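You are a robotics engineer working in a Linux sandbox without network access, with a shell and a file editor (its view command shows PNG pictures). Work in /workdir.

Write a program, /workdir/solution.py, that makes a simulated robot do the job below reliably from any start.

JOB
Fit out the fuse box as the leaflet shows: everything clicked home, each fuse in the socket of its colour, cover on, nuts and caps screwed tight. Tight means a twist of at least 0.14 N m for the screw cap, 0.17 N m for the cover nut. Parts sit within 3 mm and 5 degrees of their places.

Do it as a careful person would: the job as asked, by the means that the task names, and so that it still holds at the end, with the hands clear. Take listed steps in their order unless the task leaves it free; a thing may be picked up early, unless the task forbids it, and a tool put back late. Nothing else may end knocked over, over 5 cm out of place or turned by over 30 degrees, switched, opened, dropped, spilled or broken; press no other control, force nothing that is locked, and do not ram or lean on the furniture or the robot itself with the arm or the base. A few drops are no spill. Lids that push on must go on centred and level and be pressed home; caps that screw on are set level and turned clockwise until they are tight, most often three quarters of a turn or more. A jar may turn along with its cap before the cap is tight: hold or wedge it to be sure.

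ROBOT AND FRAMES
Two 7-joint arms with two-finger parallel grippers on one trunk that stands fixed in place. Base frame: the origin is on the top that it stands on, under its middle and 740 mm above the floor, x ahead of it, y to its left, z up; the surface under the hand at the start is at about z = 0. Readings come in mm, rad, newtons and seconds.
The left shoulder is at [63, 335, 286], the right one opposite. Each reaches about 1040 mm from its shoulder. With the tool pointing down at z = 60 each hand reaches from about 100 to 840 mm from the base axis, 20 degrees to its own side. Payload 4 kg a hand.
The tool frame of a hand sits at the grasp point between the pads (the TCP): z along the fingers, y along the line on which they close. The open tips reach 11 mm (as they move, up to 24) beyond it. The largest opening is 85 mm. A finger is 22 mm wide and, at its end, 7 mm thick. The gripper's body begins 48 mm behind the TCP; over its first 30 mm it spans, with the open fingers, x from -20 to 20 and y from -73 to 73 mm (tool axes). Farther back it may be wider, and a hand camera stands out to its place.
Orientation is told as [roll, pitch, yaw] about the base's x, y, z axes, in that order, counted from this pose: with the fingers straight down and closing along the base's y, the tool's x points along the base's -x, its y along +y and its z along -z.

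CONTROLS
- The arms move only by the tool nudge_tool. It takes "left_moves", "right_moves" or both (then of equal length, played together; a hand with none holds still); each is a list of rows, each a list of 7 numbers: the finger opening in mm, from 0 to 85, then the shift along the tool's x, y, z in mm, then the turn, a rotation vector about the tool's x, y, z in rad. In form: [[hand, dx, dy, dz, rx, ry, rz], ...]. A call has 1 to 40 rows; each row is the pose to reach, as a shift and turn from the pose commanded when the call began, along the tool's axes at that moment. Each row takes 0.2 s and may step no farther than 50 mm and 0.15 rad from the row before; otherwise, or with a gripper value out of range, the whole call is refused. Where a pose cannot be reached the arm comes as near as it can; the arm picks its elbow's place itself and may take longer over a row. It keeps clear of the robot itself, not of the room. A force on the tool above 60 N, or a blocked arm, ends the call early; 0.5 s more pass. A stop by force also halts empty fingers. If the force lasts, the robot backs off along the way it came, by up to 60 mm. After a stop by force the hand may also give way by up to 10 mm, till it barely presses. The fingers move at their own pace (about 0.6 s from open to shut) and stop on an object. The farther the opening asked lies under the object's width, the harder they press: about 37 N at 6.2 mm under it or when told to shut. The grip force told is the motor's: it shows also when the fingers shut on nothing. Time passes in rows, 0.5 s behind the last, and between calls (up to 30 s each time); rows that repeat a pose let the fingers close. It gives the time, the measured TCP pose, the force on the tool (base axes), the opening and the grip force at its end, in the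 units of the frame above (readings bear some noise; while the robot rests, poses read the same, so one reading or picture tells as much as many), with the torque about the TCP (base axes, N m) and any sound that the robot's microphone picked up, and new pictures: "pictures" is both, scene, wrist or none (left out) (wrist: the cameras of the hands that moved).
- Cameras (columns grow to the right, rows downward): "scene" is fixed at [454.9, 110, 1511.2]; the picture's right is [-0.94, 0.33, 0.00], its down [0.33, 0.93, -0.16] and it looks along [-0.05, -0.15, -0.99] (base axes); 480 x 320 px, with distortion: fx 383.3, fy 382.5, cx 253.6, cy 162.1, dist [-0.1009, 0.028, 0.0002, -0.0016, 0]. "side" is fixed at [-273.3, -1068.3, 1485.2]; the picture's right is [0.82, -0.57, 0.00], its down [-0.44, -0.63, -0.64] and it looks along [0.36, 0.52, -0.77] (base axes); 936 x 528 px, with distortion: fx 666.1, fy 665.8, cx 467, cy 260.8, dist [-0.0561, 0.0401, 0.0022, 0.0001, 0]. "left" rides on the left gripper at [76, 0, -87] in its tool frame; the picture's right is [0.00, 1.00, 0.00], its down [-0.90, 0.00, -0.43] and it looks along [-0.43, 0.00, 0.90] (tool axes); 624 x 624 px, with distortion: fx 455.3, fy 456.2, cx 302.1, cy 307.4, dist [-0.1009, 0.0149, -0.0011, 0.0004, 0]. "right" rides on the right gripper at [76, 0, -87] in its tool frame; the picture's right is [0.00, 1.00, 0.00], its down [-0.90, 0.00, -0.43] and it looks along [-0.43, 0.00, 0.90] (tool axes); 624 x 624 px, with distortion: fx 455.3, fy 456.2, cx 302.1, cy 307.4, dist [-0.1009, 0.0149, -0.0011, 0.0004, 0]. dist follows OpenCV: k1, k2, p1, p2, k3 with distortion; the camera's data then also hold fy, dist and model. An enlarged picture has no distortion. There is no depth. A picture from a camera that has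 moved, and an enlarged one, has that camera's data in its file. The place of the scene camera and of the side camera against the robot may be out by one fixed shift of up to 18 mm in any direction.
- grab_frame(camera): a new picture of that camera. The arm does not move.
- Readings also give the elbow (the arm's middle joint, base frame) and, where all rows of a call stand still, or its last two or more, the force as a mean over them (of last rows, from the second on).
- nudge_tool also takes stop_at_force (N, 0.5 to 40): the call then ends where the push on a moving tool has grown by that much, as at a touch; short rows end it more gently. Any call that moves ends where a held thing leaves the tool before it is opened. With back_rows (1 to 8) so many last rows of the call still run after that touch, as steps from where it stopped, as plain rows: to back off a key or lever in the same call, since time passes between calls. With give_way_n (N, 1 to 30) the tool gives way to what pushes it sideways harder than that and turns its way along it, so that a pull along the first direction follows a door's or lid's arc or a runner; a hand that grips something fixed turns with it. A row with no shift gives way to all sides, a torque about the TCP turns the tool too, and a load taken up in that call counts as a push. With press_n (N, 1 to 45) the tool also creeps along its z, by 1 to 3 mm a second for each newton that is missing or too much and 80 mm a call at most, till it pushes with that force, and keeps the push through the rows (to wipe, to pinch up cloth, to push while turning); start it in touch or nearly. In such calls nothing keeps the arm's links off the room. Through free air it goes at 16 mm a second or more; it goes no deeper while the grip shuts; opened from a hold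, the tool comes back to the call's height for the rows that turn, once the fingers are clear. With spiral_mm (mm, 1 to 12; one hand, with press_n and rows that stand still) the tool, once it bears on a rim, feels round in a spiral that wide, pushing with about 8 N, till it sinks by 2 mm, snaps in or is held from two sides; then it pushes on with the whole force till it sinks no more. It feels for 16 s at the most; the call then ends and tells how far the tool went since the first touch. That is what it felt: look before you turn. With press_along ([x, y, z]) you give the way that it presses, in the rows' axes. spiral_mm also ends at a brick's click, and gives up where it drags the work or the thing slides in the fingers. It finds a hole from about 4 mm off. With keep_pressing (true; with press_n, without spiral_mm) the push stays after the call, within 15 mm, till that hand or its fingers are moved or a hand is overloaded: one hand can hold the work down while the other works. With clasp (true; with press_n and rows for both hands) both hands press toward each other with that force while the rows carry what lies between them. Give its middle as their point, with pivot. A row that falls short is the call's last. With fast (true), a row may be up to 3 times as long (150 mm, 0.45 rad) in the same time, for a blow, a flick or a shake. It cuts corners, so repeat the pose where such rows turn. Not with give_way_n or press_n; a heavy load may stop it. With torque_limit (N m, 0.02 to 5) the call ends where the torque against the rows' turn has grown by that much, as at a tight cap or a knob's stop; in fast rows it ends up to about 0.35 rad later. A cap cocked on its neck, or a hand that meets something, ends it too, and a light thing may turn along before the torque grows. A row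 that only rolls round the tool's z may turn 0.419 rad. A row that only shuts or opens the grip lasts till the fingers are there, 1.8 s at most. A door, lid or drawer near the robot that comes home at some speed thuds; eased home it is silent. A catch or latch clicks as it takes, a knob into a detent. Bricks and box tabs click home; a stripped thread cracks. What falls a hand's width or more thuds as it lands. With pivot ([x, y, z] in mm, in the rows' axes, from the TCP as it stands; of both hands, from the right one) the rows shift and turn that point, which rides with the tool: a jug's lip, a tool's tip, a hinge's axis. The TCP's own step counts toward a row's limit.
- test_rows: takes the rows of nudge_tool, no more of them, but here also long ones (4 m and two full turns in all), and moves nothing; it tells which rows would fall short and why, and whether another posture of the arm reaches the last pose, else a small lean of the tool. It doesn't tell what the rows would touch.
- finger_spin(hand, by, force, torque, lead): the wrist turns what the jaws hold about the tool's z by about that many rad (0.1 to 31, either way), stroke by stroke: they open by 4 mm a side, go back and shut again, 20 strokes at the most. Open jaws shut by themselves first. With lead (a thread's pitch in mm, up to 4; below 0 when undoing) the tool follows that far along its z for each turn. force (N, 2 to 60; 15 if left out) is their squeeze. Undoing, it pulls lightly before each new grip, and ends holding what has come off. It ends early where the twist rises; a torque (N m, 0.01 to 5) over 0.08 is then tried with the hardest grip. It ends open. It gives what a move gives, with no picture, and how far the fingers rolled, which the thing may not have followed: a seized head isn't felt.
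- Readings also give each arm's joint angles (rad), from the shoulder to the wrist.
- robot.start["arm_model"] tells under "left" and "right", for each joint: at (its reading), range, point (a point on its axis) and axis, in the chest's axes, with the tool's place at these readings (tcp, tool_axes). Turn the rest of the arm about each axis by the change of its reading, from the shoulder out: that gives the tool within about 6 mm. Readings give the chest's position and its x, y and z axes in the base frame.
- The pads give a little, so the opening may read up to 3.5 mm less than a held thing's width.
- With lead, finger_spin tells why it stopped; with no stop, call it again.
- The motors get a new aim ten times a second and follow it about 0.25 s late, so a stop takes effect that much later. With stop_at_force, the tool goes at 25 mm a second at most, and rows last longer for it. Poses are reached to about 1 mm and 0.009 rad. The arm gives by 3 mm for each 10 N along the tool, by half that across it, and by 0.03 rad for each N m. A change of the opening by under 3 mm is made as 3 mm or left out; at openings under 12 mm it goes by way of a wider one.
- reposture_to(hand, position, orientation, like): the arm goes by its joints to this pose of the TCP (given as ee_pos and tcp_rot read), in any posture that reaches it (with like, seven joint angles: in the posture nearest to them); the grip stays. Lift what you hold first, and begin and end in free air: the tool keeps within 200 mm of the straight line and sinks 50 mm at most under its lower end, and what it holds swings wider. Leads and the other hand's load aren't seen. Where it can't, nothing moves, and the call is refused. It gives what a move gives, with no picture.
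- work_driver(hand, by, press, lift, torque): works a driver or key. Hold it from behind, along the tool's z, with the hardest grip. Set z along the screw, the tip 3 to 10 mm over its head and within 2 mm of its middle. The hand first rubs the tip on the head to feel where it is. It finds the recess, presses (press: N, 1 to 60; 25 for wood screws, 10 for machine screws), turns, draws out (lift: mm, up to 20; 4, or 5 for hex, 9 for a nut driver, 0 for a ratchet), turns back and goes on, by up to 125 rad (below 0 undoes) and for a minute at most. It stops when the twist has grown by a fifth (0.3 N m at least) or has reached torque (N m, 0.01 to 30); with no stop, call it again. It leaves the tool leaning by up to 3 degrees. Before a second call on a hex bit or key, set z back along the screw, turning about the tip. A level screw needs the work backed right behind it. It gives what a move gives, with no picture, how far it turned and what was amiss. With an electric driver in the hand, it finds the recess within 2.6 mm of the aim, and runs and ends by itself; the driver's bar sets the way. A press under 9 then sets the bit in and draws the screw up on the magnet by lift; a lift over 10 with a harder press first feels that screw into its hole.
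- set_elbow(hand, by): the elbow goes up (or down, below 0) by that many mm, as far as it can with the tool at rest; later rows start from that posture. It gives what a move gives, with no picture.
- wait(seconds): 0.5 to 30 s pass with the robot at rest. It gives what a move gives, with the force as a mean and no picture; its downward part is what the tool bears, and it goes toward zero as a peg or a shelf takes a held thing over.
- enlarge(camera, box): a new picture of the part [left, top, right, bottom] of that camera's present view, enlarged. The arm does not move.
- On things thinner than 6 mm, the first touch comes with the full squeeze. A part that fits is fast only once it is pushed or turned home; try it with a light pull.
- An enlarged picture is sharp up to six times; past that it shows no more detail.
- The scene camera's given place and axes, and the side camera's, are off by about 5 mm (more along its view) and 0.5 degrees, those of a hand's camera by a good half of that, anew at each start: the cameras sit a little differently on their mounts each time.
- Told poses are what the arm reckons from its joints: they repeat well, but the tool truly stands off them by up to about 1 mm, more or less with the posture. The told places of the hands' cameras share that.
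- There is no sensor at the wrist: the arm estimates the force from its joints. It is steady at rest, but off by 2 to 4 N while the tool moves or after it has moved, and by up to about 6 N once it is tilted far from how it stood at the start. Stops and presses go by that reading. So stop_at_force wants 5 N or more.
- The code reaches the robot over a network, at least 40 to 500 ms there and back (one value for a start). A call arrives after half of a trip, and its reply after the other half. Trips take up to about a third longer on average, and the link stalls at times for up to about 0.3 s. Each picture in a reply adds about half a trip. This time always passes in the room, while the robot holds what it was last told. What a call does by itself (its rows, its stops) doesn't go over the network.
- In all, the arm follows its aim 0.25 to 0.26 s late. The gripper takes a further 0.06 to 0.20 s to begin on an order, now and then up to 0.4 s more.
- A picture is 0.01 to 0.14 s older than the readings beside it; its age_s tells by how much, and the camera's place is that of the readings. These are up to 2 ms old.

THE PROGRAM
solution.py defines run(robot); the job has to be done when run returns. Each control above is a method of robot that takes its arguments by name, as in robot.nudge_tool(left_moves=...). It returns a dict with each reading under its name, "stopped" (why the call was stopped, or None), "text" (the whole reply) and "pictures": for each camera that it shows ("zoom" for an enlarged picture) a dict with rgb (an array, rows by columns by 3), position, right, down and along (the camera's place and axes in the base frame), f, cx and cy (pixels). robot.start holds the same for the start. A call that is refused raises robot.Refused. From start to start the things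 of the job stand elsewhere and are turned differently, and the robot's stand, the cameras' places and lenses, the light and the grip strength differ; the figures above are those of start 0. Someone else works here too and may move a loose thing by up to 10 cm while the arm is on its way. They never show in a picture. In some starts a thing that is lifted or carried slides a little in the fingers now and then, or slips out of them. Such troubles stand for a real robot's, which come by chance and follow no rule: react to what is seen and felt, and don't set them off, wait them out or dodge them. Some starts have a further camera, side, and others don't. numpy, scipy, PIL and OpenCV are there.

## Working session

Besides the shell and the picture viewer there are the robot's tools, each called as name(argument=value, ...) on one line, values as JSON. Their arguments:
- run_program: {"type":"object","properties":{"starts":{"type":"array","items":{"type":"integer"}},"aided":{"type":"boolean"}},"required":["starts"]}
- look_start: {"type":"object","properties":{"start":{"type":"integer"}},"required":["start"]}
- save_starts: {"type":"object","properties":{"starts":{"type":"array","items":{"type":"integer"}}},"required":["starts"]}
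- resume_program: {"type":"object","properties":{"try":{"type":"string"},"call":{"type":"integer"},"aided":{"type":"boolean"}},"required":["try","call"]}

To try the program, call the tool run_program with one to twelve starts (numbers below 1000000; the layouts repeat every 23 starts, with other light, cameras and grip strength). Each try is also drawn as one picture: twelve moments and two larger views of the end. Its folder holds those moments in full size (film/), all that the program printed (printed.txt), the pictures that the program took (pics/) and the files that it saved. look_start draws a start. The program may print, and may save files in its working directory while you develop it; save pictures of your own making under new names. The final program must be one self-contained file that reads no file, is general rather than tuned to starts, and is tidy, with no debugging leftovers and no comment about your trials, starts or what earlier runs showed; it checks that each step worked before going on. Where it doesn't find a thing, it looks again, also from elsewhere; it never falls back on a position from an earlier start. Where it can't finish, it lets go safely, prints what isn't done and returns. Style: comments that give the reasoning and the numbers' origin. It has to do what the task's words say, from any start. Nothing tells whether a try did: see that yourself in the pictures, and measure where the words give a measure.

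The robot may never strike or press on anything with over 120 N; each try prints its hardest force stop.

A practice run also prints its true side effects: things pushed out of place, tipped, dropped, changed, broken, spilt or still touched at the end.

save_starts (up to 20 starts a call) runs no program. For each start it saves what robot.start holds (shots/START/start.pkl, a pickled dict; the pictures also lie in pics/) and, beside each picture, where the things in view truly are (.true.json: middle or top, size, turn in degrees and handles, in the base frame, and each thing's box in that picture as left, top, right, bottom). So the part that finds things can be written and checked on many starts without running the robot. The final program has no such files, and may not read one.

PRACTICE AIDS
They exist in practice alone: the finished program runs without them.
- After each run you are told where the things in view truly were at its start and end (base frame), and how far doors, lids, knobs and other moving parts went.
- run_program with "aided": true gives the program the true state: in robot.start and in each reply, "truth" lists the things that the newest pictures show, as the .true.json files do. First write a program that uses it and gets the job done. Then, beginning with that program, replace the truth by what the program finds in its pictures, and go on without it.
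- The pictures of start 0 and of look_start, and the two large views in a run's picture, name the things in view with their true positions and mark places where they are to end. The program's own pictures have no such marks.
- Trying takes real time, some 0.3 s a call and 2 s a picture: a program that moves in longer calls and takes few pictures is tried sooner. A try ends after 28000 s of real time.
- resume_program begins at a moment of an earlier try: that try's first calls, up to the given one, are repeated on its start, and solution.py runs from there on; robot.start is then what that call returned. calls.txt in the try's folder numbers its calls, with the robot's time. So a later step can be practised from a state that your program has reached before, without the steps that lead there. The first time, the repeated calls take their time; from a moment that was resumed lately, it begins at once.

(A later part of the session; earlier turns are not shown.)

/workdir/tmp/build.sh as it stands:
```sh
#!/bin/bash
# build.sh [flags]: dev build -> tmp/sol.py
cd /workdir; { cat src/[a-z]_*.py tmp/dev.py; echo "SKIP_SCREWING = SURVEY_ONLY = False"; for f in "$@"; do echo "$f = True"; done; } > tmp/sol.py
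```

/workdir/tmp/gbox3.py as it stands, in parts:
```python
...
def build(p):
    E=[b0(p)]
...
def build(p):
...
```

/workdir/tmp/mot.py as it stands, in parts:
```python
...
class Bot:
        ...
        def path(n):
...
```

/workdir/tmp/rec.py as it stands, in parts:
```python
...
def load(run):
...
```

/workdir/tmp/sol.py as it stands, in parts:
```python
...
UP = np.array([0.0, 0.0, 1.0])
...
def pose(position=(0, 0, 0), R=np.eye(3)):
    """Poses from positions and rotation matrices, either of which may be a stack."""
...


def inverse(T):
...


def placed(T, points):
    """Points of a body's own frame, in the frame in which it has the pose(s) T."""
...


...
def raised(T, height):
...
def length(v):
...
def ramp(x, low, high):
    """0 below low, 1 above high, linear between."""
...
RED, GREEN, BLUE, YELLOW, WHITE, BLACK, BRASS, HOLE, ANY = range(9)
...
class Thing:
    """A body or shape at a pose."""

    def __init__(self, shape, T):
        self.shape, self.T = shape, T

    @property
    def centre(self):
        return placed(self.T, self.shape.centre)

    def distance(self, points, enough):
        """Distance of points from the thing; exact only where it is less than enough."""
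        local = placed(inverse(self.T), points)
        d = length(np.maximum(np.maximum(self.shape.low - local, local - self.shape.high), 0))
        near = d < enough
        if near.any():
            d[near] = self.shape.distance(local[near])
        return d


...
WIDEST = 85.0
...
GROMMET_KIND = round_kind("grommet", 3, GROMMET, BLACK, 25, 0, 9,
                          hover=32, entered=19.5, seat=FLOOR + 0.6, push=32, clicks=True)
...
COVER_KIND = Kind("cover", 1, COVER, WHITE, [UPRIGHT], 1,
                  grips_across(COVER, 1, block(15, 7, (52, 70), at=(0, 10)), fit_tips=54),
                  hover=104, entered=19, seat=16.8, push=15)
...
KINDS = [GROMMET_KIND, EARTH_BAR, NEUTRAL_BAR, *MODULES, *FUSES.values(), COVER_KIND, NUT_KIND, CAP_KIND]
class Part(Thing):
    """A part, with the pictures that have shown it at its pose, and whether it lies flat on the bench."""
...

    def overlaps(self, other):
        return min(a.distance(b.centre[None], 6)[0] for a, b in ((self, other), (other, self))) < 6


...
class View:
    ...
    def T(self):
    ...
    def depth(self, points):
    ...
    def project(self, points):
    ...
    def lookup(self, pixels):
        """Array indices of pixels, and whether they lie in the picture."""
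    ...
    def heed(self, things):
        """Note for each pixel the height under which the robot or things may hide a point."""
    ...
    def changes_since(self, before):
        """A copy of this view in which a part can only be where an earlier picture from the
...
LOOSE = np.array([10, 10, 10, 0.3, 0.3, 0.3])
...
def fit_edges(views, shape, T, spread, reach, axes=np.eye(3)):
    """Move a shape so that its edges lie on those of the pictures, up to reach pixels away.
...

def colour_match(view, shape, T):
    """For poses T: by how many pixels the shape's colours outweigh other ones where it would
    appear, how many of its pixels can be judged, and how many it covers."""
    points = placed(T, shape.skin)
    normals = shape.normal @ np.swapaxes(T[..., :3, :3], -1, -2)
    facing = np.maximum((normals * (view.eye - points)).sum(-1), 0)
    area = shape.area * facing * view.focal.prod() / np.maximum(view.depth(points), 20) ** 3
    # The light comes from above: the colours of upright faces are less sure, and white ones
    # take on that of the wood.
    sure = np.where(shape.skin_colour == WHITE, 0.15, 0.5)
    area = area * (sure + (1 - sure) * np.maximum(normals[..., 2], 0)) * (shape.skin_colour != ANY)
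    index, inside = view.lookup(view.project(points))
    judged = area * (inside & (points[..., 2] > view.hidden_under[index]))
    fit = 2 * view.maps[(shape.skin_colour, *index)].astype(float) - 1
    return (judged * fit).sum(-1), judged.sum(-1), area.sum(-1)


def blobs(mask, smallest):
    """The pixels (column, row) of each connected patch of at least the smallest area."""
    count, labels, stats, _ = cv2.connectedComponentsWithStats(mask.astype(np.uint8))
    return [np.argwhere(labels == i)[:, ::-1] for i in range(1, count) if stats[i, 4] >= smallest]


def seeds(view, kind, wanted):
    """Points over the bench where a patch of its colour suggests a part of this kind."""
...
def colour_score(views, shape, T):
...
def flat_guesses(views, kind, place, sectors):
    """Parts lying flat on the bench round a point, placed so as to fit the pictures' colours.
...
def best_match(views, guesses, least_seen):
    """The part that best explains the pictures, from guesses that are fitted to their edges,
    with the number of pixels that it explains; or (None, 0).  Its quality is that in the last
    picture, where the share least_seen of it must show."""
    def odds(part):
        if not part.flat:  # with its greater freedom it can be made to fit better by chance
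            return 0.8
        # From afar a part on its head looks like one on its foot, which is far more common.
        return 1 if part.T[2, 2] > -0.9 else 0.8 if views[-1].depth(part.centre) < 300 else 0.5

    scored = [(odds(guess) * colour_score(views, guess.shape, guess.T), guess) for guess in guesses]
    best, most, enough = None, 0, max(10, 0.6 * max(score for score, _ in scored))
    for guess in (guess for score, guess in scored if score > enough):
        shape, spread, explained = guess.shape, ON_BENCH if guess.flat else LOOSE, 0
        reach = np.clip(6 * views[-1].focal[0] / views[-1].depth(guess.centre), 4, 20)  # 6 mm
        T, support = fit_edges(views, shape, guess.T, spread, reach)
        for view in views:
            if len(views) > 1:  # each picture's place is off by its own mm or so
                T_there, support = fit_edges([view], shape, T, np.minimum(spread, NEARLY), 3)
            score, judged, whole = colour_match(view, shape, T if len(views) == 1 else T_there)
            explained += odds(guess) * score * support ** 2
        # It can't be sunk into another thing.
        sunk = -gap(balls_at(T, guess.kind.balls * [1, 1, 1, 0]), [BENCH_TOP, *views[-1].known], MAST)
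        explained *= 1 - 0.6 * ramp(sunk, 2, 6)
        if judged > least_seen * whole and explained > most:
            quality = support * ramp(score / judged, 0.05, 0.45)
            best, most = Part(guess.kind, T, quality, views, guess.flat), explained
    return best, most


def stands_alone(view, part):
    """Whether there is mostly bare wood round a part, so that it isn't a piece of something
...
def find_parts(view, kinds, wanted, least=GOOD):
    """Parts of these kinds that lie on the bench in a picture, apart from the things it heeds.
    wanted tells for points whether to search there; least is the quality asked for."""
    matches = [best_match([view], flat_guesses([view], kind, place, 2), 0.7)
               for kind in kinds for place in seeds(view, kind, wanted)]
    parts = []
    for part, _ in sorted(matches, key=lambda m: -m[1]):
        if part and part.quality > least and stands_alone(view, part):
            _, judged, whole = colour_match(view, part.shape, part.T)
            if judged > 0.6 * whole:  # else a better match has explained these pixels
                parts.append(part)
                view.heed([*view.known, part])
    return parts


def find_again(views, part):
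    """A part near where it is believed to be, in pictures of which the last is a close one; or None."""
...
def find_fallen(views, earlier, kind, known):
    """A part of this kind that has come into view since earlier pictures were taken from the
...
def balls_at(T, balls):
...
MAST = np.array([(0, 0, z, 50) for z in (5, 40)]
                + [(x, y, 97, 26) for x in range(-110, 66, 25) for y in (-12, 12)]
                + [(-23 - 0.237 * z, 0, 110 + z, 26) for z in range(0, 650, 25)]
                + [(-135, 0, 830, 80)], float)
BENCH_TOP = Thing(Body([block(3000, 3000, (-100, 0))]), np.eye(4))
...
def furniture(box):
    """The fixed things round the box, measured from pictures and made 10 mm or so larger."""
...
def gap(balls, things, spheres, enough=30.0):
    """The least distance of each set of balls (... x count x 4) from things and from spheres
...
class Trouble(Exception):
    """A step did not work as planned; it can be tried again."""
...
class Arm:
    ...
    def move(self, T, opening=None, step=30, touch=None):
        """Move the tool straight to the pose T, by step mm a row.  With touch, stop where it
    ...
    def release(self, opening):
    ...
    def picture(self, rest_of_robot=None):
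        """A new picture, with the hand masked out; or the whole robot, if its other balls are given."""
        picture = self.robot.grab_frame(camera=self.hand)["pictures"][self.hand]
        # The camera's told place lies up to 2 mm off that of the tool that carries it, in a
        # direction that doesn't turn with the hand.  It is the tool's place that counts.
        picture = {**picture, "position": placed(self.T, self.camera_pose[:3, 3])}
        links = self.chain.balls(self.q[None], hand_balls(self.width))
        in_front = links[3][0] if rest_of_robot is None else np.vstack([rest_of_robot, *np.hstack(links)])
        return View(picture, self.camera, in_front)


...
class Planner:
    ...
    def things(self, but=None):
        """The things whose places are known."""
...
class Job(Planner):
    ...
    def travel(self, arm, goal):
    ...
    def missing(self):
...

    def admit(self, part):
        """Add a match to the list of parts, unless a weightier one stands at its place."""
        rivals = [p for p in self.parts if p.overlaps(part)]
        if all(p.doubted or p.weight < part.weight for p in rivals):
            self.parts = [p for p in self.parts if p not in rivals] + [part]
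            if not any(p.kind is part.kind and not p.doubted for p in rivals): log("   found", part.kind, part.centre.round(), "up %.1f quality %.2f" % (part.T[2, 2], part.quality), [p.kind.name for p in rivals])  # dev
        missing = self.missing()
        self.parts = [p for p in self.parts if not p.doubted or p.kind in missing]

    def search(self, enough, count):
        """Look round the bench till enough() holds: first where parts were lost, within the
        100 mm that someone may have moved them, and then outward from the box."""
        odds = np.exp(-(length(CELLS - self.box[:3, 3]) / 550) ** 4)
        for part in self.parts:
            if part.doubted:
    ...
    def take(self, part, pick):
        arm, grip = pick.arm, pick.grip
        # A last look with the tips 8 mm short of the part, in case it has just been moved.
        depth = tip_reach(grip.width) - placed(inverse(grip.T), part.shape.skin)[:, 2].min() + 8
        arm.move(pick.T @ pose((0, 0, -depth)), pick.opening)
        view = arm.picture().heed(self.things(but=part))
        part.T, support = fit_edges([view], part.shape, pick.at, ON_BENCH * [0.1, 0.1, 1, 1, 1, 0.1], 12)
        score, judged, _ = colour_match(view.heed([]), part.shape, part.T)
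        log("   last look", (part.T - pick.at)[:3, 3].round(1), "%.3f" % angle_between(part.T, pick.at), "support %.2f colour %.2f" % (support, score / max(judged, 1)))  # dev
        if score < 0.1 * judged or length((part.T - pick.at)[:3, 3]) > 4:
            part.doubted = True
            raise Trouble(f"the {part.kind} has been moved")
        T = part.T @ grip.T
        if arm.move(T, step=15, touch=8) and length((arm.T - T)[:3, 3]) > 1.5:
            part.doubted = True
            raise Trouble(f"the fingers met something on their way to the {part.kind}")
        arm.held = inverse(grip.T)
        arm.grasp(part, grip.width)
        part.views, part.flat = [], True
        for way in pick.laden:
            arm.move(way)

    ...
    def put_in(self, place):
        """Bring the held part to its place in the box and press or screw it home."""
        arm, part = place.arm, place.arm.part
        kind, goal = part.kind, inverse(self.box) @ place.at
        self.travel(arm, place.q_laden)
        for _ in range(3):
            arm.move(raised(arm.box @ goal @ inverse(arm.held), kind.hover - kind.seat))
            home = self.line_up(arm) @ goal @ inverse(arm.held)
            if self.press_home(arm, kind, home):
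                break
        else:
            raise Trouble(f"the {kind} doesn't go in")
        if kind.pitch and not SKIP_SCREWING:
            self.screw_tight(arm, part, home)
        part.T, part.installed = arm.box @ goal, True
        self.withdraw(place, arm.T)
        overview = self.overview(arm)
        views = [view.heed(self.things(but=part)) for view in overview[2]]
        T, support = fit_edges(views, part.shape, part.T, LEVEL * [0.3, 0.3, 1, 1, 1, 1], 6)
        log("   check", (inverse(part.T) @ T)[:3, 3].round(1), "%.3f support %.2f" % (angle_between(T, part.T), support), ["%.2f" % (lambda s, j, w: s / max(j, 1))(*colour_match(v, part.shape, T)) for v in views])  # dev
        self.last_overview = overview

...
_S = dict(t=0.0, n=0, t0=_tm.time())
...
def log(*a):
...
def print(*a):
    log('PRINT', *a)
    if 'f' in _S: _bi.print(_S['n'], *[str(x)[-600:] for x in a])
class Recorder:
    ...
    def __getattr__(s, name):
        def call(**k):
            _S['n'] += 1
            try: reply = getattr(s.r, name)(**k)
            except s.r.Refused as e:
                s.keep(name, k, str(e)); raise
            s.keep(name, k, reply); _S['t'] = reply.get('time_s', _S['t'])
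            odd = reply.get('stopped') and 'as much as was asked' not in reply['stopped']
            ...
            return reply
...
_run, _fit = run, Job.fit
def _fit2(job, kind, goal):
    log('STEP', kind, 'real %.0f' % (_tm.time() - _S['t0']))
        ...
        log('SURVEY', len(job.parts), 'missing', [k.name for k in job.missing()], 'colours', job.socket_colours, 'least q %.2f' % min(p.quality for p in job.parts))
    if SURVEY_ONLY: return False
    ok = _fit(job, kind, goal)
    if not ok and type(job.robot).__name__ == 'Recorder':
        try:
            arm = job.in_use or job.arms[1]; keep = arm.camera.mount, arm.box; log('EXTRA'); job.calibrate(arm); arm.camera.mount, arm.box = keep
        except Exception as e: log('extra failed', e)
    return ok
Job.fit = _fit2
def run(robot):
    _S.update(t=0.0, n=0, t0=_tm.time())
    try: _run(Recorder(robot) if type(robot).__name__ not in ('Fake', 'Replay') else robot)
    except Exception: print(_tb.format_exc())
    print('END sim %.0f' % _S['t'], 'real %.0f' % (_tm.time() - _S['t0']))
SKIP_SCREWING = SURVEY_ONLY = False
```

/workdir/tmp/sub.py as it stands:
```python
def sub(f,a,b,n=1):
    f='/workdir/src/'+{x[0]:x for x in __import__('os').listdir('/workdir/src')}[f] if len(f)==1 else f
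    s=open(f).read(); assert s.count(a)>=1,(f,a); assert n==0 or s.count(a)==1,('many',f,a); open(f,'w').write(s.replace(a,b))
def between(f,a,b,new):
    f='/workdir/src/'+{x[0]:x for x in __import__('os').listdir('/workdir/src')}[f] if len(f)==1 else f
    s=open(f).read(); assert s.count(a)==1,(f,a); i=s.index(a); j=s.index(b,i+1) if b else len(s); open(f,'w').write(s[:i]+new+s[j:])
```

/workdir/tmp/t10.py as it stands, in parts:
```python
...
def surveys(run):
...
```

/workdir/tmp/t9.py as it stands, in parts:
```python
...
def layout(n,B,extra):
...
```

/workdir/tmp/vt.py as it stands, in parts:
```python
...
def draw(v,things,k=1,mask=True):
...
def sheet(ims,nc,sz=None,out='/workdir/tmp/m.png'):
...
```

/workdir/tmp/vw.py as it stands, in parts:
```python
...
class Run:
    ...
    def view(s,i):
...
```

View /workdir/tmp/m.png

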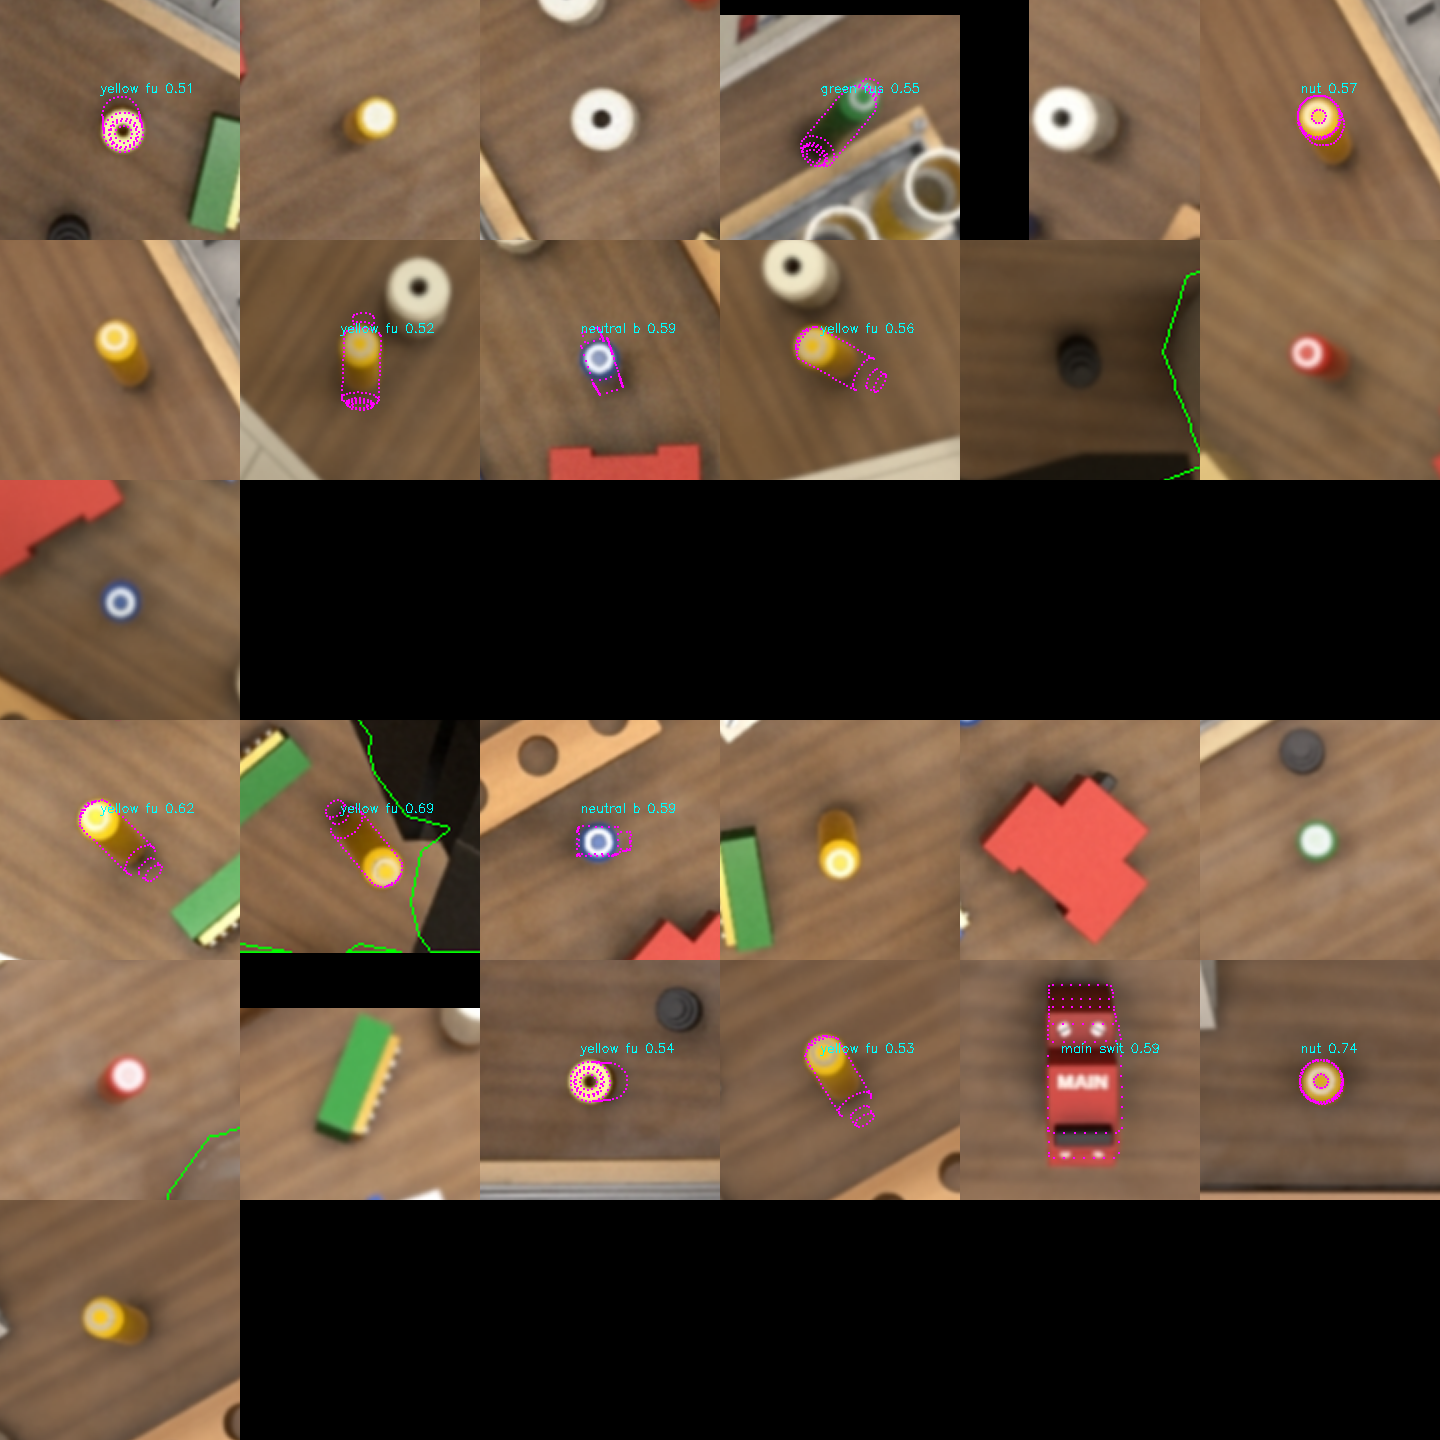

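```bash
cd /workdir/tmp; cat > t37.py <<'E'
from t10 import *
K={k.name:k for k in KINDS}
C={'017_start0':[(26,'nut',(203,16)),(30,'yellow fuse',(226,-461)),(30,'cap',(304,-253))],'017_start2':[(31,'green fuse',(500,-30)),(35,'cap',(419,-396))],'017_start3':[(26,'yellow fuse',(215,-10))],
'017_start4':[(40,'yellow fuse',(600,-94)),(34,'grommet',(62,432)),(38,'red fuse',(340,-281)),(38,'blue fuse',(355,-93)),(31,'blue fuse',(355,-93))],'017_start7':[(24,'yellow fuse',(164,-236)),(26,'yellow fuse',(164,-236)),(26,'main switch',(295,-376))],
'017_start9':[(26,'green fuse',(183,-173)),(26,'red fuse',(165,-296)),(26,'earth bar',(365,-420))],'018_start20':[(35,'yellow fuse',(382,-471)),(37,'yellow fuse',(382,-471)),(44,'yellow fuse',(382,-471))]}
import os
if not os.path.exists('bench2.pkl'):
    out=[]
    for run,cs in C.items():
        R,box,views=surveys(run)
        out+=[(run,i,n,at,views[i].heed([]),box) for i,n,at in cs]
    for o in out: o[4].known=[]
    pickle.dump(out,open('bench2.pkl','wb'))
for run,i,n,at,v,box in pickle.load(open('bench2.pkl','rb')):
    k=K[n]; v.heed(furniture(box)); c=np.array([*at,k.shape.centre[2]])
    sd=[s for s in seeds(v,k,lambda P:np.ones(len(P),bool)) if length(v.project(s)-v.project(c))<25]
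    G=list(flat_guesses([v],k,sd[0] if sd else c,2)); txt=[]
    for g in G[:4]:
        p,e=best_match([v],[g],.7)
        if p: s,j,w=colour_match(v,k.shape,p.T); txt.append('up%.0f e%.0f q%.2f c%.2f%s'%(p.T[2,2],e,p.quality,s/j,'' if stands_alone(v,p) else ' CROWD'))
        else: txt.append('up%.0f None(%.0f)'%(g.T[2,2],colour_score([v],k.shape,g.T)))
    print(run,i,n,'seeds',len(sd),' | '.join(txt))
E
python t37.py
```

```text
017_start0 26 nut seeds 1 up1 e321 q0.90 c1.00 | up-0 e49 q0.49 c0.77 CROWD | up-0 e56 q0.46 c0.98 | up-1 e72 q0.60 c1.00
017_start0 30 yellow fuse seeds 1 up1 e28 q0.42 c0.64 | up0 e1 q0.00 c0.03 | up0 e2 q0.00 c0.02 | up-1 e19 q0.48 c0.71
017_start0 30 cap seeds 1 up1 e133 q0.49 c0.94 | up0 e34 q0.27 c0.35 | up-0 e37 q0.29 c0.36 | up-1 e17 q0.43 c0.45
017_start2 31 green fuse seeds 2 up1 e74 q0.51 c0.69 | up0 e52 q0.38 c0.57 CROWD | up0 e104 q0.51 c0.62 | up-1 e27 q0.47 c0.64
017_start2 35 cap seeds 1 up1 e218 q0.68 c0.72 CROWD | up0 e97 q0.48 c0.59 CROWD | up-0 e35 q0.31 c0.59 CROWD | up-1 e26 q0.42 c0.34 CROWD
017_start3 26 yellow fuse seeds 1 up1 e222 q0.84 c1.00 | up-0 e42 q0.38 c0.43 | up0 e114 q0.48 c0.79 | up-1 e89 q0.78 c1.00
017_start4 40 yellow fuse seeds 1 up1 e146 q0.70 c1.00 | up0 e117 q0.48 c0.85 | up0 e137 q0.56 c0.75 | up-1 e84 q0.78 c1.00
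017_start4 34 grommet seeds 1 up1 e83 q0.49 c0.32 | up-0 e29 q0.29 c0.29 | up0 e52 q0.44 c0.36 | up-1 e44 q0.58 c0.36
017_start4 38 red fuse seeds 1 up1 e31 q0.45 c0.39 | up0 None(16) | up0 None(28) | up-1 e5 q0.27 c0.38
017_start4 38 blue fuse seeds 1 up1 e42 q0.48 c0.95 | up0 None(-4) | up0 None(18) | up-1 e10 q0.45 c0.56
017_start4 31 blue fuse seeds 1 up1 e139 q0.89 c0.82 | up0 None(-2) | up0 None(0) | up-1 e12 q0.48 c0.41
017_start7 24 yellow fuse seeds 1 up1 e204 q0.73 c0.99 | up-0 e155 q0.52 c0.96 | up0 e282 q0.69 c0.96 | up-1 e75 q0.64 c1.00
017_start7 26 yellow fuse seeds 1 up1 e207 q0.81 c1.00 | up-0 e41 q0.37 c0.50 | up-0 e78 q0.42 c0.74 | up-1 e78 q0.72 c1.00
017_start7 26 main switch seeds 1 up1 e245 q0.33 c0.82 CROWD | up1 e185 q0.28 c0.82 CROWD | up0 e340 q0.36 c0.64 | up-0 e223 q0.27 c0.75
017_start9 26 green fuse seeds 1 up1 None(68) | up0 None(-164) | up0 None(-195) | up-1 e2 q0.09 c0.14
017_start9 26 red fuse seeds 1 up1 e14 q0.23 c0.23 | up0 None(-142) | up0 None(-140) | up-1 e3 q0.12 c0.15
017_start9 26 earth bar seeds 1 up1 e36 q0.32 c0.50 CROWD | up1 e19 q0.22 c0.53 CROWD | up-0 e495 q0.64 c0.85 CROWD | up0 e1023 q0.86 c0.98 CROWD
018_start20 35 yellow fuse seeds 1 up1 e190 q0.79 c1.00 | up-0 e28 q0.30 c0.42 | up-0 e23 q0.24 c0.33 | up-1 e94 q0.81 c1.00
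018_start20 37 yellow fuse seeds 1 up1 e203 q0.79 c1.00 | up0 e114 q0.53 c0.65 | up-0 e104 q0.48 c0.74 | up-1 e104 q0.83 c1.00
018_start20 44 yellow fuse seeds 1 up1 e110 q0.74 c1.00 | up0 e2 q0.00 c0.02 | up-0 e4 q0.06 c0.19 | up-1 e28 q0.60 c0.85
```

```bash
cd /workdir/tmp; cat > p4.py <<'E'
from sub import *
between('d','def colour_match(view, shape, T):','def blobs(','''def colour_match(view, shape, T):
    """For poses T: by how many pixels the shape's colours outweigh other ones where it would
    appear, the same as a share of the pixels that count, and the share of it that shows."""
    points = placed(T, shape.skin)
    normals = shape.normal @ np.swapaxes(T[..., :3, :3], -1, -2)
    facing = np.maximum((normals * (view.eye - points)).sum(-1), 0) * (shape.skin_colour != ANY)
    area = shape.area * facing * view.focal.prod() / np.maximum(view.depth(points), 20) ** 3
    index, inside = view.lookup(view.project(points))
    shown = area * (inside & (points[..., 2] > view.hidden_under[index]))
    fit = 2 * view.maps[(shape.skin_colour, *index)].astype(float) - 1
    # The light comes from above, so a wrong colour counts less on an upright face, and least
    # on a white one, which takes on that of the wood.
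    upright = np.where(shape.skin_colour == WHITE, 0.15, 0.5)
    counted = shown * np.where(fit > 0, 1, upright + (1 - upright) * np.maximum(normals[..., 2], 0))
    score = (counted * fit).sum(-1)
    return score, score / (counted.sum(-1) + 1), shown.sum(-1) / (area.sum(-1) + 1)


''')
sub('d','score, judged, whole = colour_match(view, shape, T if len(views) == 1 else T_there)','score, purity, shown = colour_match(view, shape, T if len(views) == 1 else T_there)')
sub('d','''        if judged > least_seen * whole and explained > most:
            quality = support * ramp(score / judged, 0.05, 0.45)
            best, most = Part(guess.kind, T, quality, views, guess.flat), explained''','''        if shown > least_seen and explained > most:
            best, most = Part(guess.kind, T, support * ramp(purity, 0.05, 0.45), views, guess.flat), explained''')
sub('d','''            _, judged, whole = colour_match(view, part.shape, part.T)
            if judged > 0.6 * whole:  # else''','''            if colour_match(view, part.shape, part.T)[2] > 0.6:  # else''')
sub('i','score, judged, _ = colour_match(view.heed([]), part.shape, part.T)','purity = colour_match(view.heed([]), part.shape, part.T)[1]')
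sub('i','(support, score / max(judged, 1))','(support, purity)')
sub('i','if score < 0.1 * judged or','if purity < 0.1 or')
sub('i','(lambda s, j, w: s / max(j, 1))(*colour_match(v, part.shape, T))','colour_match(v, part.shape, T)[1]')

# rivals are judged on both pictures
between('c','    @property\n    def weight','    def overlaps','')
between('i','    def admit(self, part):','        missing = self.missing()\n        self.parts = [p for p in self.parts if not p.doubted or','''    def admit(self, part):
        """Add a match to the list of parts.  Of those at one place, the one stays that best
        explains the pictures in which either was seen."""
        rivals = [p for p in self.parts if p.overlaps(part)]
        others = [thing for thing in self.things() if thing not in rivals]
        sure = [p for p in rivals if not p.doubted]
        if any(p.installed for p in rivals):
            return
        if sure:
            views = [view.heed(others) for p in (*sure, part) for view in p.views[-2:]]
            part = best_match(views, [*sure, part], 0)[0] or part
        self.parts = [p for p in self.parts if p not in rivals] + [part]
        if not any(p.kind is part.kind and abs(p.T[2, 2] - part.T[2, 2]) < .3 for p in sure): log("   found", part.kind, part.centre.round(), "up %.1f quality %.2f" % (part.T[2, 2], part.quality), [p.kind.name for p in rivals])  # dev
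''')
E
python p4.py; bash build.sh; sed -i 's/s,j,w=colour_match(v,k.shape,p.T); txt/s,j,w=colour_match(v,k.shape,p.T); s,j=j,1; txt/' t37.py; python t37.py & python t30.py > b.txt; wait; tail -14 b.txt
```

```text
017_start0 26 nut seeds 1 up1 e348 q0.90 c0.99 | up-0 e64 q0.49 c0.81 CROWD | up0 e76 q0.49 c0.94 | up-1 e77 q0.60 c1.00
017_start0 30 yellow fuse seeds 1 up1 e43 q0.42 c0.73 | up0 e4 q0.02 c0.08 | up0 e6 q0.02 c0.07 | up-1 e30 q0.47 c0.84
017_start0 30 cap seeds 1 up1 e154 q0.49 c0.92 | up0 e48 q0.34 c0.43 | up-0 e42 q0.30 c0.38 | up-1 e21 q0.43 c0.48
017_start2 31 green fuse seeds 2 up1 e136 q0.55 c0.77 | up0 e58 q0.38 c0.59 CROWD | up0 e116 q0.51 c0.64 | up-1 e44 q0.47 c0.73
017_start2 35 cap seeds 1 up1 e74 q0.36 c0.72 CROWD | up0 e108 q0.42 c0.67 CROWD | up-0 e39 q0.28 c0.65 CROWD | up-1 e31 q0.42 c0.59 CROWD
017_start3 26 yellow fuse seeds 1 up1 e330 q0.84 c1.00 | up-0 e49 q0.39 c0.47 | up0 e128 q0.48 c0.81 | up-1 e139 q0.77 c1.00
017_start4 40 yellow fuse seeds 1 up1 e213 q0.70 c1.00 | up0 e130 q0.48 c0.86 | up0 e104 q0.46 c0.79 | up-1 e130 q0.78 c1.00
017_start4 34 grommet seeds 1 up1 e106 q0.58 c0.37 | up-0 e84 q0.57 c0.41 | up0 e65 q0.50 c0.42 | up-1 e60 q0.70 c0.43
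017_start4 38 red fuse seeds 1 up1 e74 q0.61 c0.55 | up0 None(41) | up0 None(52) | up-1 e13 q0.40 c0.46
017_start4 38 blue fuse seeds 1 up1 e48 q0.48 c0.94 | up0 None(22) | up0 None(43) | up-1 e13 q0.45 c0.60
017_start4 31 blue fuse seeds 1 up1 e164 q0.89 c0.83 | up0 None(20) | up0 None(24) | up-1 e52 q0.76 c0.71
017_start7 24 yellow fuse seeds 1 up1 e326 q0.73 c0.99 | up-0 e180 q0.52 c0.96 | up0 e320 q0.69 c0.96 | up-1 e125 q0.64 c1.00
017_start7 26 yellow fuse seeds 1 up1 e309 q0.81 c1.00 | up0 e42 q0.35 c0.53 | up0 e94 q0.43 c0.76 | up-1 e123 q0.72 c1.00
017_start7 26 main switch seeds 1 up1 e46 q0.14 c0.77 CROWD | up1 e84 q0.19 c0.74 CROWD | up0 e357 q0.36 c0.65 | up-0 e232 q0.27 c0.76
017_start9 26 green fuse seeds 1 up1 None(94) | up0 None(-149) | up0 None(-178) | up-1 e4 q0.17 c0.23
017_start9 26 red fuse seeds 1 up1 e23 q0.34 c0.33 | up0 None(-126) | up0 None(-128) | up-1 e6 q0.22 c0.24
017_start9 26 earth bar seeds 1 up1 e40 q0.32 c0.53 CROWD | up1 e21 q0.22 c0.56 CROWD | up-0 e541 q0.65 c0.86 CROWD | up0 e1071 q0.86 c0.98 CROWD
018_start20 35 yellow fuse seeds 1 up1 e279 q0.79 c1.00 | up-0 e33 q0.33 c0.46 | up-0 e28 q0.27 c0.38 | up-1 e146 q0.81 c1.00
018_start20 37 yellow fuse seeds 1 up1 e314 q0.81 c1.00 | up0 e129 q0.53 c0.67 | up-0 e117 q0.48 c0.76 | up-1 e162 q0.83 c1.00
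018_start20 44 yellow fuse seeds 1 up1 e129 q0.74 c1.00 | up0 e2 q0.00 c0.03 | up-0 e9 q0.07 c0.14 | up-1 e35 q0.60 c0.86
cap/0 cap 40:0.99 45:0.85 49:0.87 53:0.86 0.5s
cap/1 cap 72:0.85 77:0.85 81:0.74 85:0.86 0.2s
cap/2 cap 113:0.98 119:0.85 123:0.88 127:0.94 0.1s
red fuse/1 red fuse 149:0.83 154:0.80 158:0.78 163:0.79 0.2s
grommet/0 grommet 37:0.75 42:0.80 46:0.76 50:0.76 0.5s
grommet/1 grommet 69:0.77 74:0.78 80:0.86 86:0.81 0.3s
grommet/2 grommet 114:1.00 118:0.81 123:0.83 128:0.84 0.4s
nut/0 nut 132:0.86 136:0.68 140:0.70 144:0.73 0.3s
nut/1 nut 164:0.87 168:0.80 172:0.82 176:0.80 0.3s
020_start8 grommet 87:0.85 95:0.88 104:0.84 106:0.84 109:0.85 118:0.92 127:0.85 135:0.84 147:0.85 0.4s
020_start8 grommet 161:0.87 165:0.86 168:0.90 172:0.84 177:0.86 181:0.85 0.3s
020_start12 grommet 102:0.70 106:0.72 122:0.74 137:0.69 139:0.76 0.4s
020_start10 neutral bar 181:0.78 188:0.80 195:0.81 212:0.69 217:0.74 219:0.68 226:0.82 228:0.78 240:0.82 0.5s
0 of 65
```

```bash
cd /workdir/tmp; python - <<'E'
import pickle
s=open('dev.py').read()
s=s.replace("""    if 'f' in _S: _bi.print(_S['n'], *[str(x)[-600:] for x in a])""","""    if 'f' in _S and str(a[0]).startswith(('END', 'Trace', 'Not done')): _bi.print(_S['n'], *[str(x)[-300:] for x in a])""")
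s=s.replace("""            _S['n'] += 1
""","""            _S['n'] += 1
            if _tm.time() - _S['t0'] > LIMIT: raise RuntimeError('time limit')
""")
s=s[:s.index("    if SURVEY_ONLY: return False")]+'''    if SURVEY_ONLY: return False
    _S['dropped'] = False; _S['step'] = _S.get('step', 0) + 1
    if _S['step'] > STEPS: return False
    ok = _fit(job, kind, goal)
    if not ok: log('FAILED', kind); _S.setdefault('failed', []).append(kind.name)
    return ok or GO_ON and len(_S['failed']) < 4
Job.fit = _fit2
_put_in = Job.put_in
def _put_in2(job, place):
    if _S.get('drop') and not _S['dropped'] and (place.arm.part.kind is not COVER_KIND or _S['rng'].random() < .5):
        _S['dropped'] = True; arm = place.arm; part = arm.part; rng = _S['rng']
        job.travel(arm, place.q_laden)
        at = placed(inverse(job.box), place.at[:3, 3]); to = np.clip(at + rng.normal(0, 35, 3), [-110, -90, 0], [110, 90, 0])
        shift = job.box[:3, :3] @ ((to - at) * [1, 1, 0]) * (.4 if part.kind is COVER_KIND else 1)
        arm.move(pose(shift + UP * rng.uniform(0, 25)) @ arm.aim)
        log('DROP', part.kind, placed(inverse(job.box), part.centre).round())
        arm.release(min(arm.width + 12, WIDEST)); part.doubted = True
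        raise Trouble('dropped on purpose')
    return _put_in(job, place)
Job.put_in = _put_in2
def run(robot):
    _S.update(t=0.0, n=0, t0=_tm.time()); key = int(abs(robot.start['left_ee_pos'][0]) * 10 + abs(robot.start['right_ee_pos'][1]) * 1000)
    _S.update(drop=key in DROP, rng=np.random.default_rng(key + int(_tm.time())))
    try: _run(Recorder(robot) if type(robot).__name__ not in ('Fake', 'Replay') else robot)
    except Exception: print(_tb.format_exc())
    print('END sim %.0f' % _S['t'], 'real %.0f' % (_tm.time() - _S['t0']), _S.get('failed', ''))
SKIP_SCREWING = SURVEY_ONLY = GO_ON = False; DROP = []; STEPS = 99; LIMIT = 20000
'''
open('dev.py','w').write(s)
open('build.sh','w').write('''#!/bin/bash
# build.sh [FLAG | NAME=value]...: dev build -> tmp/sol.py
cd /workdir; { cat src/[a-z]_*.py tmp/dev.py; for f in "$@"; do case "$f" in *=*) echo "$f";; *) echo "$f = True";; esac; done; } > tmp/sol.py
''')
open('keys.py','w').write('''import pickle,sys
def key(n):
    s=pickle.load(open(f'/workdir/shots/{n}/start.pkl','rb')); return int(abs(s['left_ee_pos'][0])*10+abs(s['right_ee_pos'][1])*1000)
print('DROP=%s'%[key(n) for n in sys.argv[1:]])
''')
E
python keys.py 0 3 4 7 13; bash build.sh SKIP_SCREWING GO_ON STEPS=2 LIMIT=900 "$(python keys.py 0)"; cp sol.py ../solution.py; python -m pyflakes sol.py 2>&1 | head
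```

```text
DROP=[400266, 205096, 85171, 325773, 178351]
python3.13: No module named pyflakes
```

run_program(starts=[0])

```text
start 0: the program ran to its end; ended at 601 s after 188 calls; force stops 0; side effects: none; picture: runs/022_start0/film.png
truly, at the start (base frame, mm): bottle fuse middle [518.0, -553.0, 25.0], turned -115.0 degrees; bottle fuse middle [341.0, -336.0, 25.0], turned 7.0 degrees; bottle fuse middle [427.0, -522.0, 25.0], turned 135.0 degrees; bottle fuse middle [226.0, -461.0, 25.0], turned 143.0 degrees; fuse box cover middle [380.0, 267.0, 35.0], turned -90.0 degrees; screw cap middle [534.0, -198.0, 17.0], turned 4.0 degrees; screw cap middle [304.0, -253.0, 17.0], turned 141.0 degrees; screw cap middle [375.0, -271.0, 17.0], turned 158.0 degrees; screw cap middle [517.0, -368.0, 17.0], turned -155.0 degrees; main switch middle [325.0, -406.0, 38.0], turned -105.0 degrees; earth-leakage breaker middle [337.0, -534.0, 18.0], turned 85.0 degrees; staircase timer middle [677.0, -311.0, 18.0], turned -161.0 degrees; bell transformer middle [182.0, -281.0, 18.0], turned -60.0 degrees; neutral bar middle [194.0, -160.0, 7.0], turned -126.0 degrees; earth bar middle [205.0, -51.0, 7.0], turned -73.0 degrees; cable grommet middle [129.0, 8.0, 13.0], turned -136.0 degrees
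truly, at the end (base frame, mm): bottle fuse middle [518.0, -553.0, 25.0], turned -115.0 degrees; bottle fuse middle [341.0, -336.0, 25.0], turned 7.0 degrees; bottle fuse middle [427.0, -522.0, 25.0], turned 135.0 degrees; bottle fuse middle [226.0, -461.0, 25.0], turned 143.0 degrees; fuse box cover middle [380.0, 267.0, 35.0], turned -90.0 degrees; screw cap middle [534.0, -198.0, 17.0], turned 4.0 degrees; screw cap middle [304.0, -253.0, 17.0], turned 141.0 degrees; screw cap middle [375.0, -271.0, 17.0], turned 158.0 degrees; screw cap middle [517.0, -368.0, 17.0], turned -155.0 degrees; main switch middle [325.0, -406.0, 38.0], turned -105.0 degrees; earth-leakage breaker middle [337.0, -534.0, 18.0], turned 85.0 degrees; staircase timer middle [677.0, -311.0, 18.0], turned -161.0 degrees; bell transformer middle [182.0, -281.0, 18.0], turned -60.0 degrees; neutral bar middle [194.0, -160.0, 7.0], turned -126.0 degrees; earth bar middle [205.0, -51.0, 7.0], turned -73.0 degrees; cable grommet middle [601.0, 400.0, 12.0], turned 150.0 degrees
186 Not done: grommet, earth bar, neutral bar, main switch, earth-leakage breaker, timer, bell transformer, green fuse, red fuse, blue fuse, yellow fuse, cover, nut, nut, cap, cap, cap, cap
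188 END sim 601 real 830
```

```bash
cd /workdir/tmp; cut -c1-190 ../runs/022_start0/log.txt | grep -v "   box\|found .*\[\]"
```

```text
  16   37.5    mount [ 1.37  1.01 -2.51] [-0.8 -1.5  0. ] box [374.5 -35.7   0. ] -0.0004 misfit [ 0.3  0.1  0.1 -0.2 -0.4 -0.2 -0.1  0.3 -0.  -0.  -1.7  0.  -0.7 -0.9  0.  -0.8 -0.9 -0.   0
  26   68.8    mount [-0.54 -2.71  3.4 ] [-2.4  0.5  0.1] box [374.3 -34.8   0. ] 0.0025 misfit [-0.4 -0.  -0.2  0.3  0.3  0.   0.1 -0.3  0.3 -0.3 -0.6  0.  -0.6 -0.8 -0.1 -0.9 -0.4  0.1 -0.
  45  184.5 STEP grommet real 233
  45  184.5 SURVEY 20 missing [] colours (1, 0, 2, 3) least q 0.65
  45  184.5   plan right [140. 120.   0.] lean 15 15 opening 41.0 cost 4.9 15.9
  47  193.4    close look (array([ 0.6, -0.6, -0. ]), 'up 1.0 quality 0.88', 4, '')
  49  199.2    last look [-0.3  0.7  0. ] 0.000 support 0.84 colour 0.81
  57  212.2   plan right final lean 0 0 opening 41.0 cost 2.5 15.8
  60  217.2    close look (array([ 0.4, -1.1,  0. ]), 'up 1.0 quality 0.71', 1, '')
  62  219.4    last look [ 0.2  0.7 -0. ] 0.000 support 0.62 colour 0.83
  66  226.1    !! reposture_to stopped (right hand): the held thing left the tool; the commanded pose is now the measured one thud
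  66  226.1 PRINT grommet: the grommet slipped out of the fingers
  74  245.4   plan left [606. 411.  12.] lean 15 0 opening 42.0 cost 9.5 41.4
  76  272.1    close look (array([ 1.1, -0.7,  0. ]), 'up -0.0 quality 0.77', 2, '')
  78  276.0    last look [ 0.   0.3 -0. ] 0.018 support 0.74 colour 0.93
  86  291.0   plan right [140. 120.   0.] lean 15 15 opening 41.0 cost 5.1 19.3
  92  311.3    close look (array([ 0.5, -1. , -0. ]), 'up 1.0 quality 0.82', 3, '')
  94  316.6    last look [0.2 0.4 0. ] 0.000 support 0.71 colour 0.80
 103  333.9   plan right final lean 0 0 opening 41.0 cost 2.8 16.4
 106  339.1    close look (array([-0.2, -0.1,  0. ]), 'up 1.0 quality 0.73', 1, '')
 108  341.3    last look [ 0.2  0.2 -0. ] 0.000 support 0.65 colour 0.86
 114  353.0    held [ 0.63 -0.45 -0.23] [-0.  0. -0.] support 0.64
 114  353.0    tight [ 0.48 -0.44 -0.  ] support 0.64
 118  358.1    touch 17.9 [0.1 0. ] grip 24.5
 119  359.8    pressed 16.4 [ 0.2 -0.1] [-5.9 -6.7 31.8] {'None', 'snap'}
 126  371.1    check [-0.3 -1.1  1.1] 0.000 support 0.72 ['0.99', '0.99']
 126  371.1 STEP grommet real 469
 126  371.1   plan right [140. 120.   0.] lean 15 15 opening 41.0 cost 5.4 9.4
 128  377.2    close look (array([ 0.3, -0.7,  0. ]), 'up 1.0 quality 0.82', 3, '')
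 130  382.1    last look [ 0.1  0.2 -0. ] 0.000 support 0.66 colour 0.73
 139  399.5   plan right final lean 0 0 opening 41.0 cost 2.6 4.6
 142  404.6    close look (array([-1.1, -0.8, -0. ]), 'up 1.0 quality 0.71', 1, '')
 144  407.5    last look [ 0.  -0.1 -0. ] 0.000 support 0.70 colour 0.74
 149  417.6 DROP grommet [ 30.  25. 152.]
 150  418.6    !! nudge_tool None thud
 150  418.6 PRINT grommet: dropped on purpose
 155  426.9    fallen grommet (array([31.1, 24.3, 31.6]), array([-0.04,  0.05,  1.  ]), 'quality 0.80')
 155  426.9   plan right final lean 4 0 opening 41.0 cost 12.7 4.2
 158  466.3    close look (array([ 0.2,  0.9, -4.7]), 'up 1.0 quality 0.73', 3, 'FREE')
 158  466.3 PRINT grommet: the grommet can't be gripped where it is
 163  504.5    fallen grommet (array([31.6, 24.7, 31.4]), array([ 0.02, -0.03,  1.  ]), 'quality 0.74')
 163  504.5    found grommet [399. -66.  31.] up 1.0 quality 0.74 ['grommet']
 163  504.5   plan right final lean 2 0 opening 41.0 cost 12.4 10.2
 165  537.7    close look (array([-0.3,  0.7, -0.3]), 'up 1.0 quality 0.83', 3, 'FREE')
 167  564.1    last look [0.1 0.6 0. ] 0.000 support 0.54 colour 0.75
 174  576.1    held [-0.09 -0.73 -0.05] [-0.  0.  0.] support 0.51
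 174  576.1    tight [-0.31 -0.81 -0.  ] support 0.54
 178  580.9    touch 23.3 [-0.2  0.5] grip 24.8
 179  584.1    !! nudge_tool stopped in row 5 (right hand): it sank and bears again, or is held from two sides; the commanded pose is now the measured one snap
 179  584.1    spiral 18.0 [-0.9 -0.6]  it sank and bears again, or is held fro
 186  594.9    check [-0.2 -0.6  1.1] 0.000 support 0.73 ['1.00', '0.99']
 186  594.9 STEP grommet real 824
 186  594.9 PRINT Not done: grommet, earth bar, neutral bar, main switch, earth-leakage breaker, timer, bell transformer, green fuse, red fuse, blue fuse, yellow fuse, cover, nut, nut, cap, 
 188  600.6 PRINT END sim 601 real 830 
```

```bash
cd /workdir/tmp; cat > p5.py <<'E'
from sub import *
sub('d','''        # It can't be sunk into another thing.
        sunk = -gap(balls_at(T, guess.kind.balls * [1, 1, 1, 0]), [BENCH_TOP, *views[-1].known], MAST)
        explained *= 1 - 0.6 * ramp(sunk, 2, 6)
''','''        explained *= 1 - 0.6 * ramp(-clearance(guess.kind, T), 3, 7)  # it can't be sunk into another thing
''')
sub('d','''    scored = [(odds(guess)''','''    def clearance(kind, T):
        return gap(balls_at(T, kind.balls * [1, 1, 1, 0]), [BENCH_TOP, *views[-1].known], MAST)

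    scored = [(odds(guess)''')
sub('d','''views, guess.flat), explained
    return best, most''','''views, guess.flat), explained
    if best and not best.flat:
        # The pictures give its height to a few mm only; what it rests on gives it better.
        lifted = raised(best.T, np.arange(-4, 5, 0.5))
        lowest = np.argmax(clearance(best.kind, lifted) > -0.3)
        if lowest > 0:
            best.T, _ = fit_edges(views, best.shape, lifted[lowest], LOOSE * [1, 1, 0.01, 0.05, 0.05, 0.05], 5)
    return best, most''')
E
python p5.py; bash build.sh SKIP_SCREWING GO_ON LIMIT=3000 "$(python keys.py 3 4 7 13)"; cp sol.py ../solution.py; cat > t38.py <<'E'
from zv import *
R=Run('022_start0'); box=pickle.load(open('../runs/022_start0/layout.pkl','rb'))[0]
g=[i for i,r in enumerate(R.rec) if r[0]=='grab_frame']; print(g)
known=furniture(box)+[Part(GROMMET_KIND,box@pose((-58,20,16.6)))]
t=time.time(); p=find_fallen([R.view(153),R.view(155)],[R.view(124),R.view(126)],GROMMET_KIND,known); print(p.centre,p.T[:3,2],p.quality,time.time()-t)
vs=[*p.views,R.view(158).heed(known)]; q=find_again(vs,p); print(q.centre,q.T[:3,2],q.quality,time.time()-t)
ims=[]
for a,b in ((153,124),(155,126)):
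    v,m=R.view(a).changes_since(R.view(b)); im=draw(v,[q]); im[m>0]//=2; im[m>0,2]+=100; ims.append(im)
sheet(ims,2)
E
python t38.py
```

```text
[9, 11, 13, 16, 21, 23, 26, 28, 30, 33, 35, 37, 39, 43, 45, 47, 49, 60, 62, 72, 74, 76, 78, 92, 94, 106, 108, 114, 124, 126, 128, 130, 142, 144, 153, 155, 158, 161, 163, 165, 167, 174, 184, 186]
[398.49 -65.9   29.12] [-0.05  0.05  1.  ] 0.788235294117647 25.259012460708618
[399.36 -65.13  29.3 ] [0.02 0.03 1.  ] 0.7246376811594203 43.1519455909729
```

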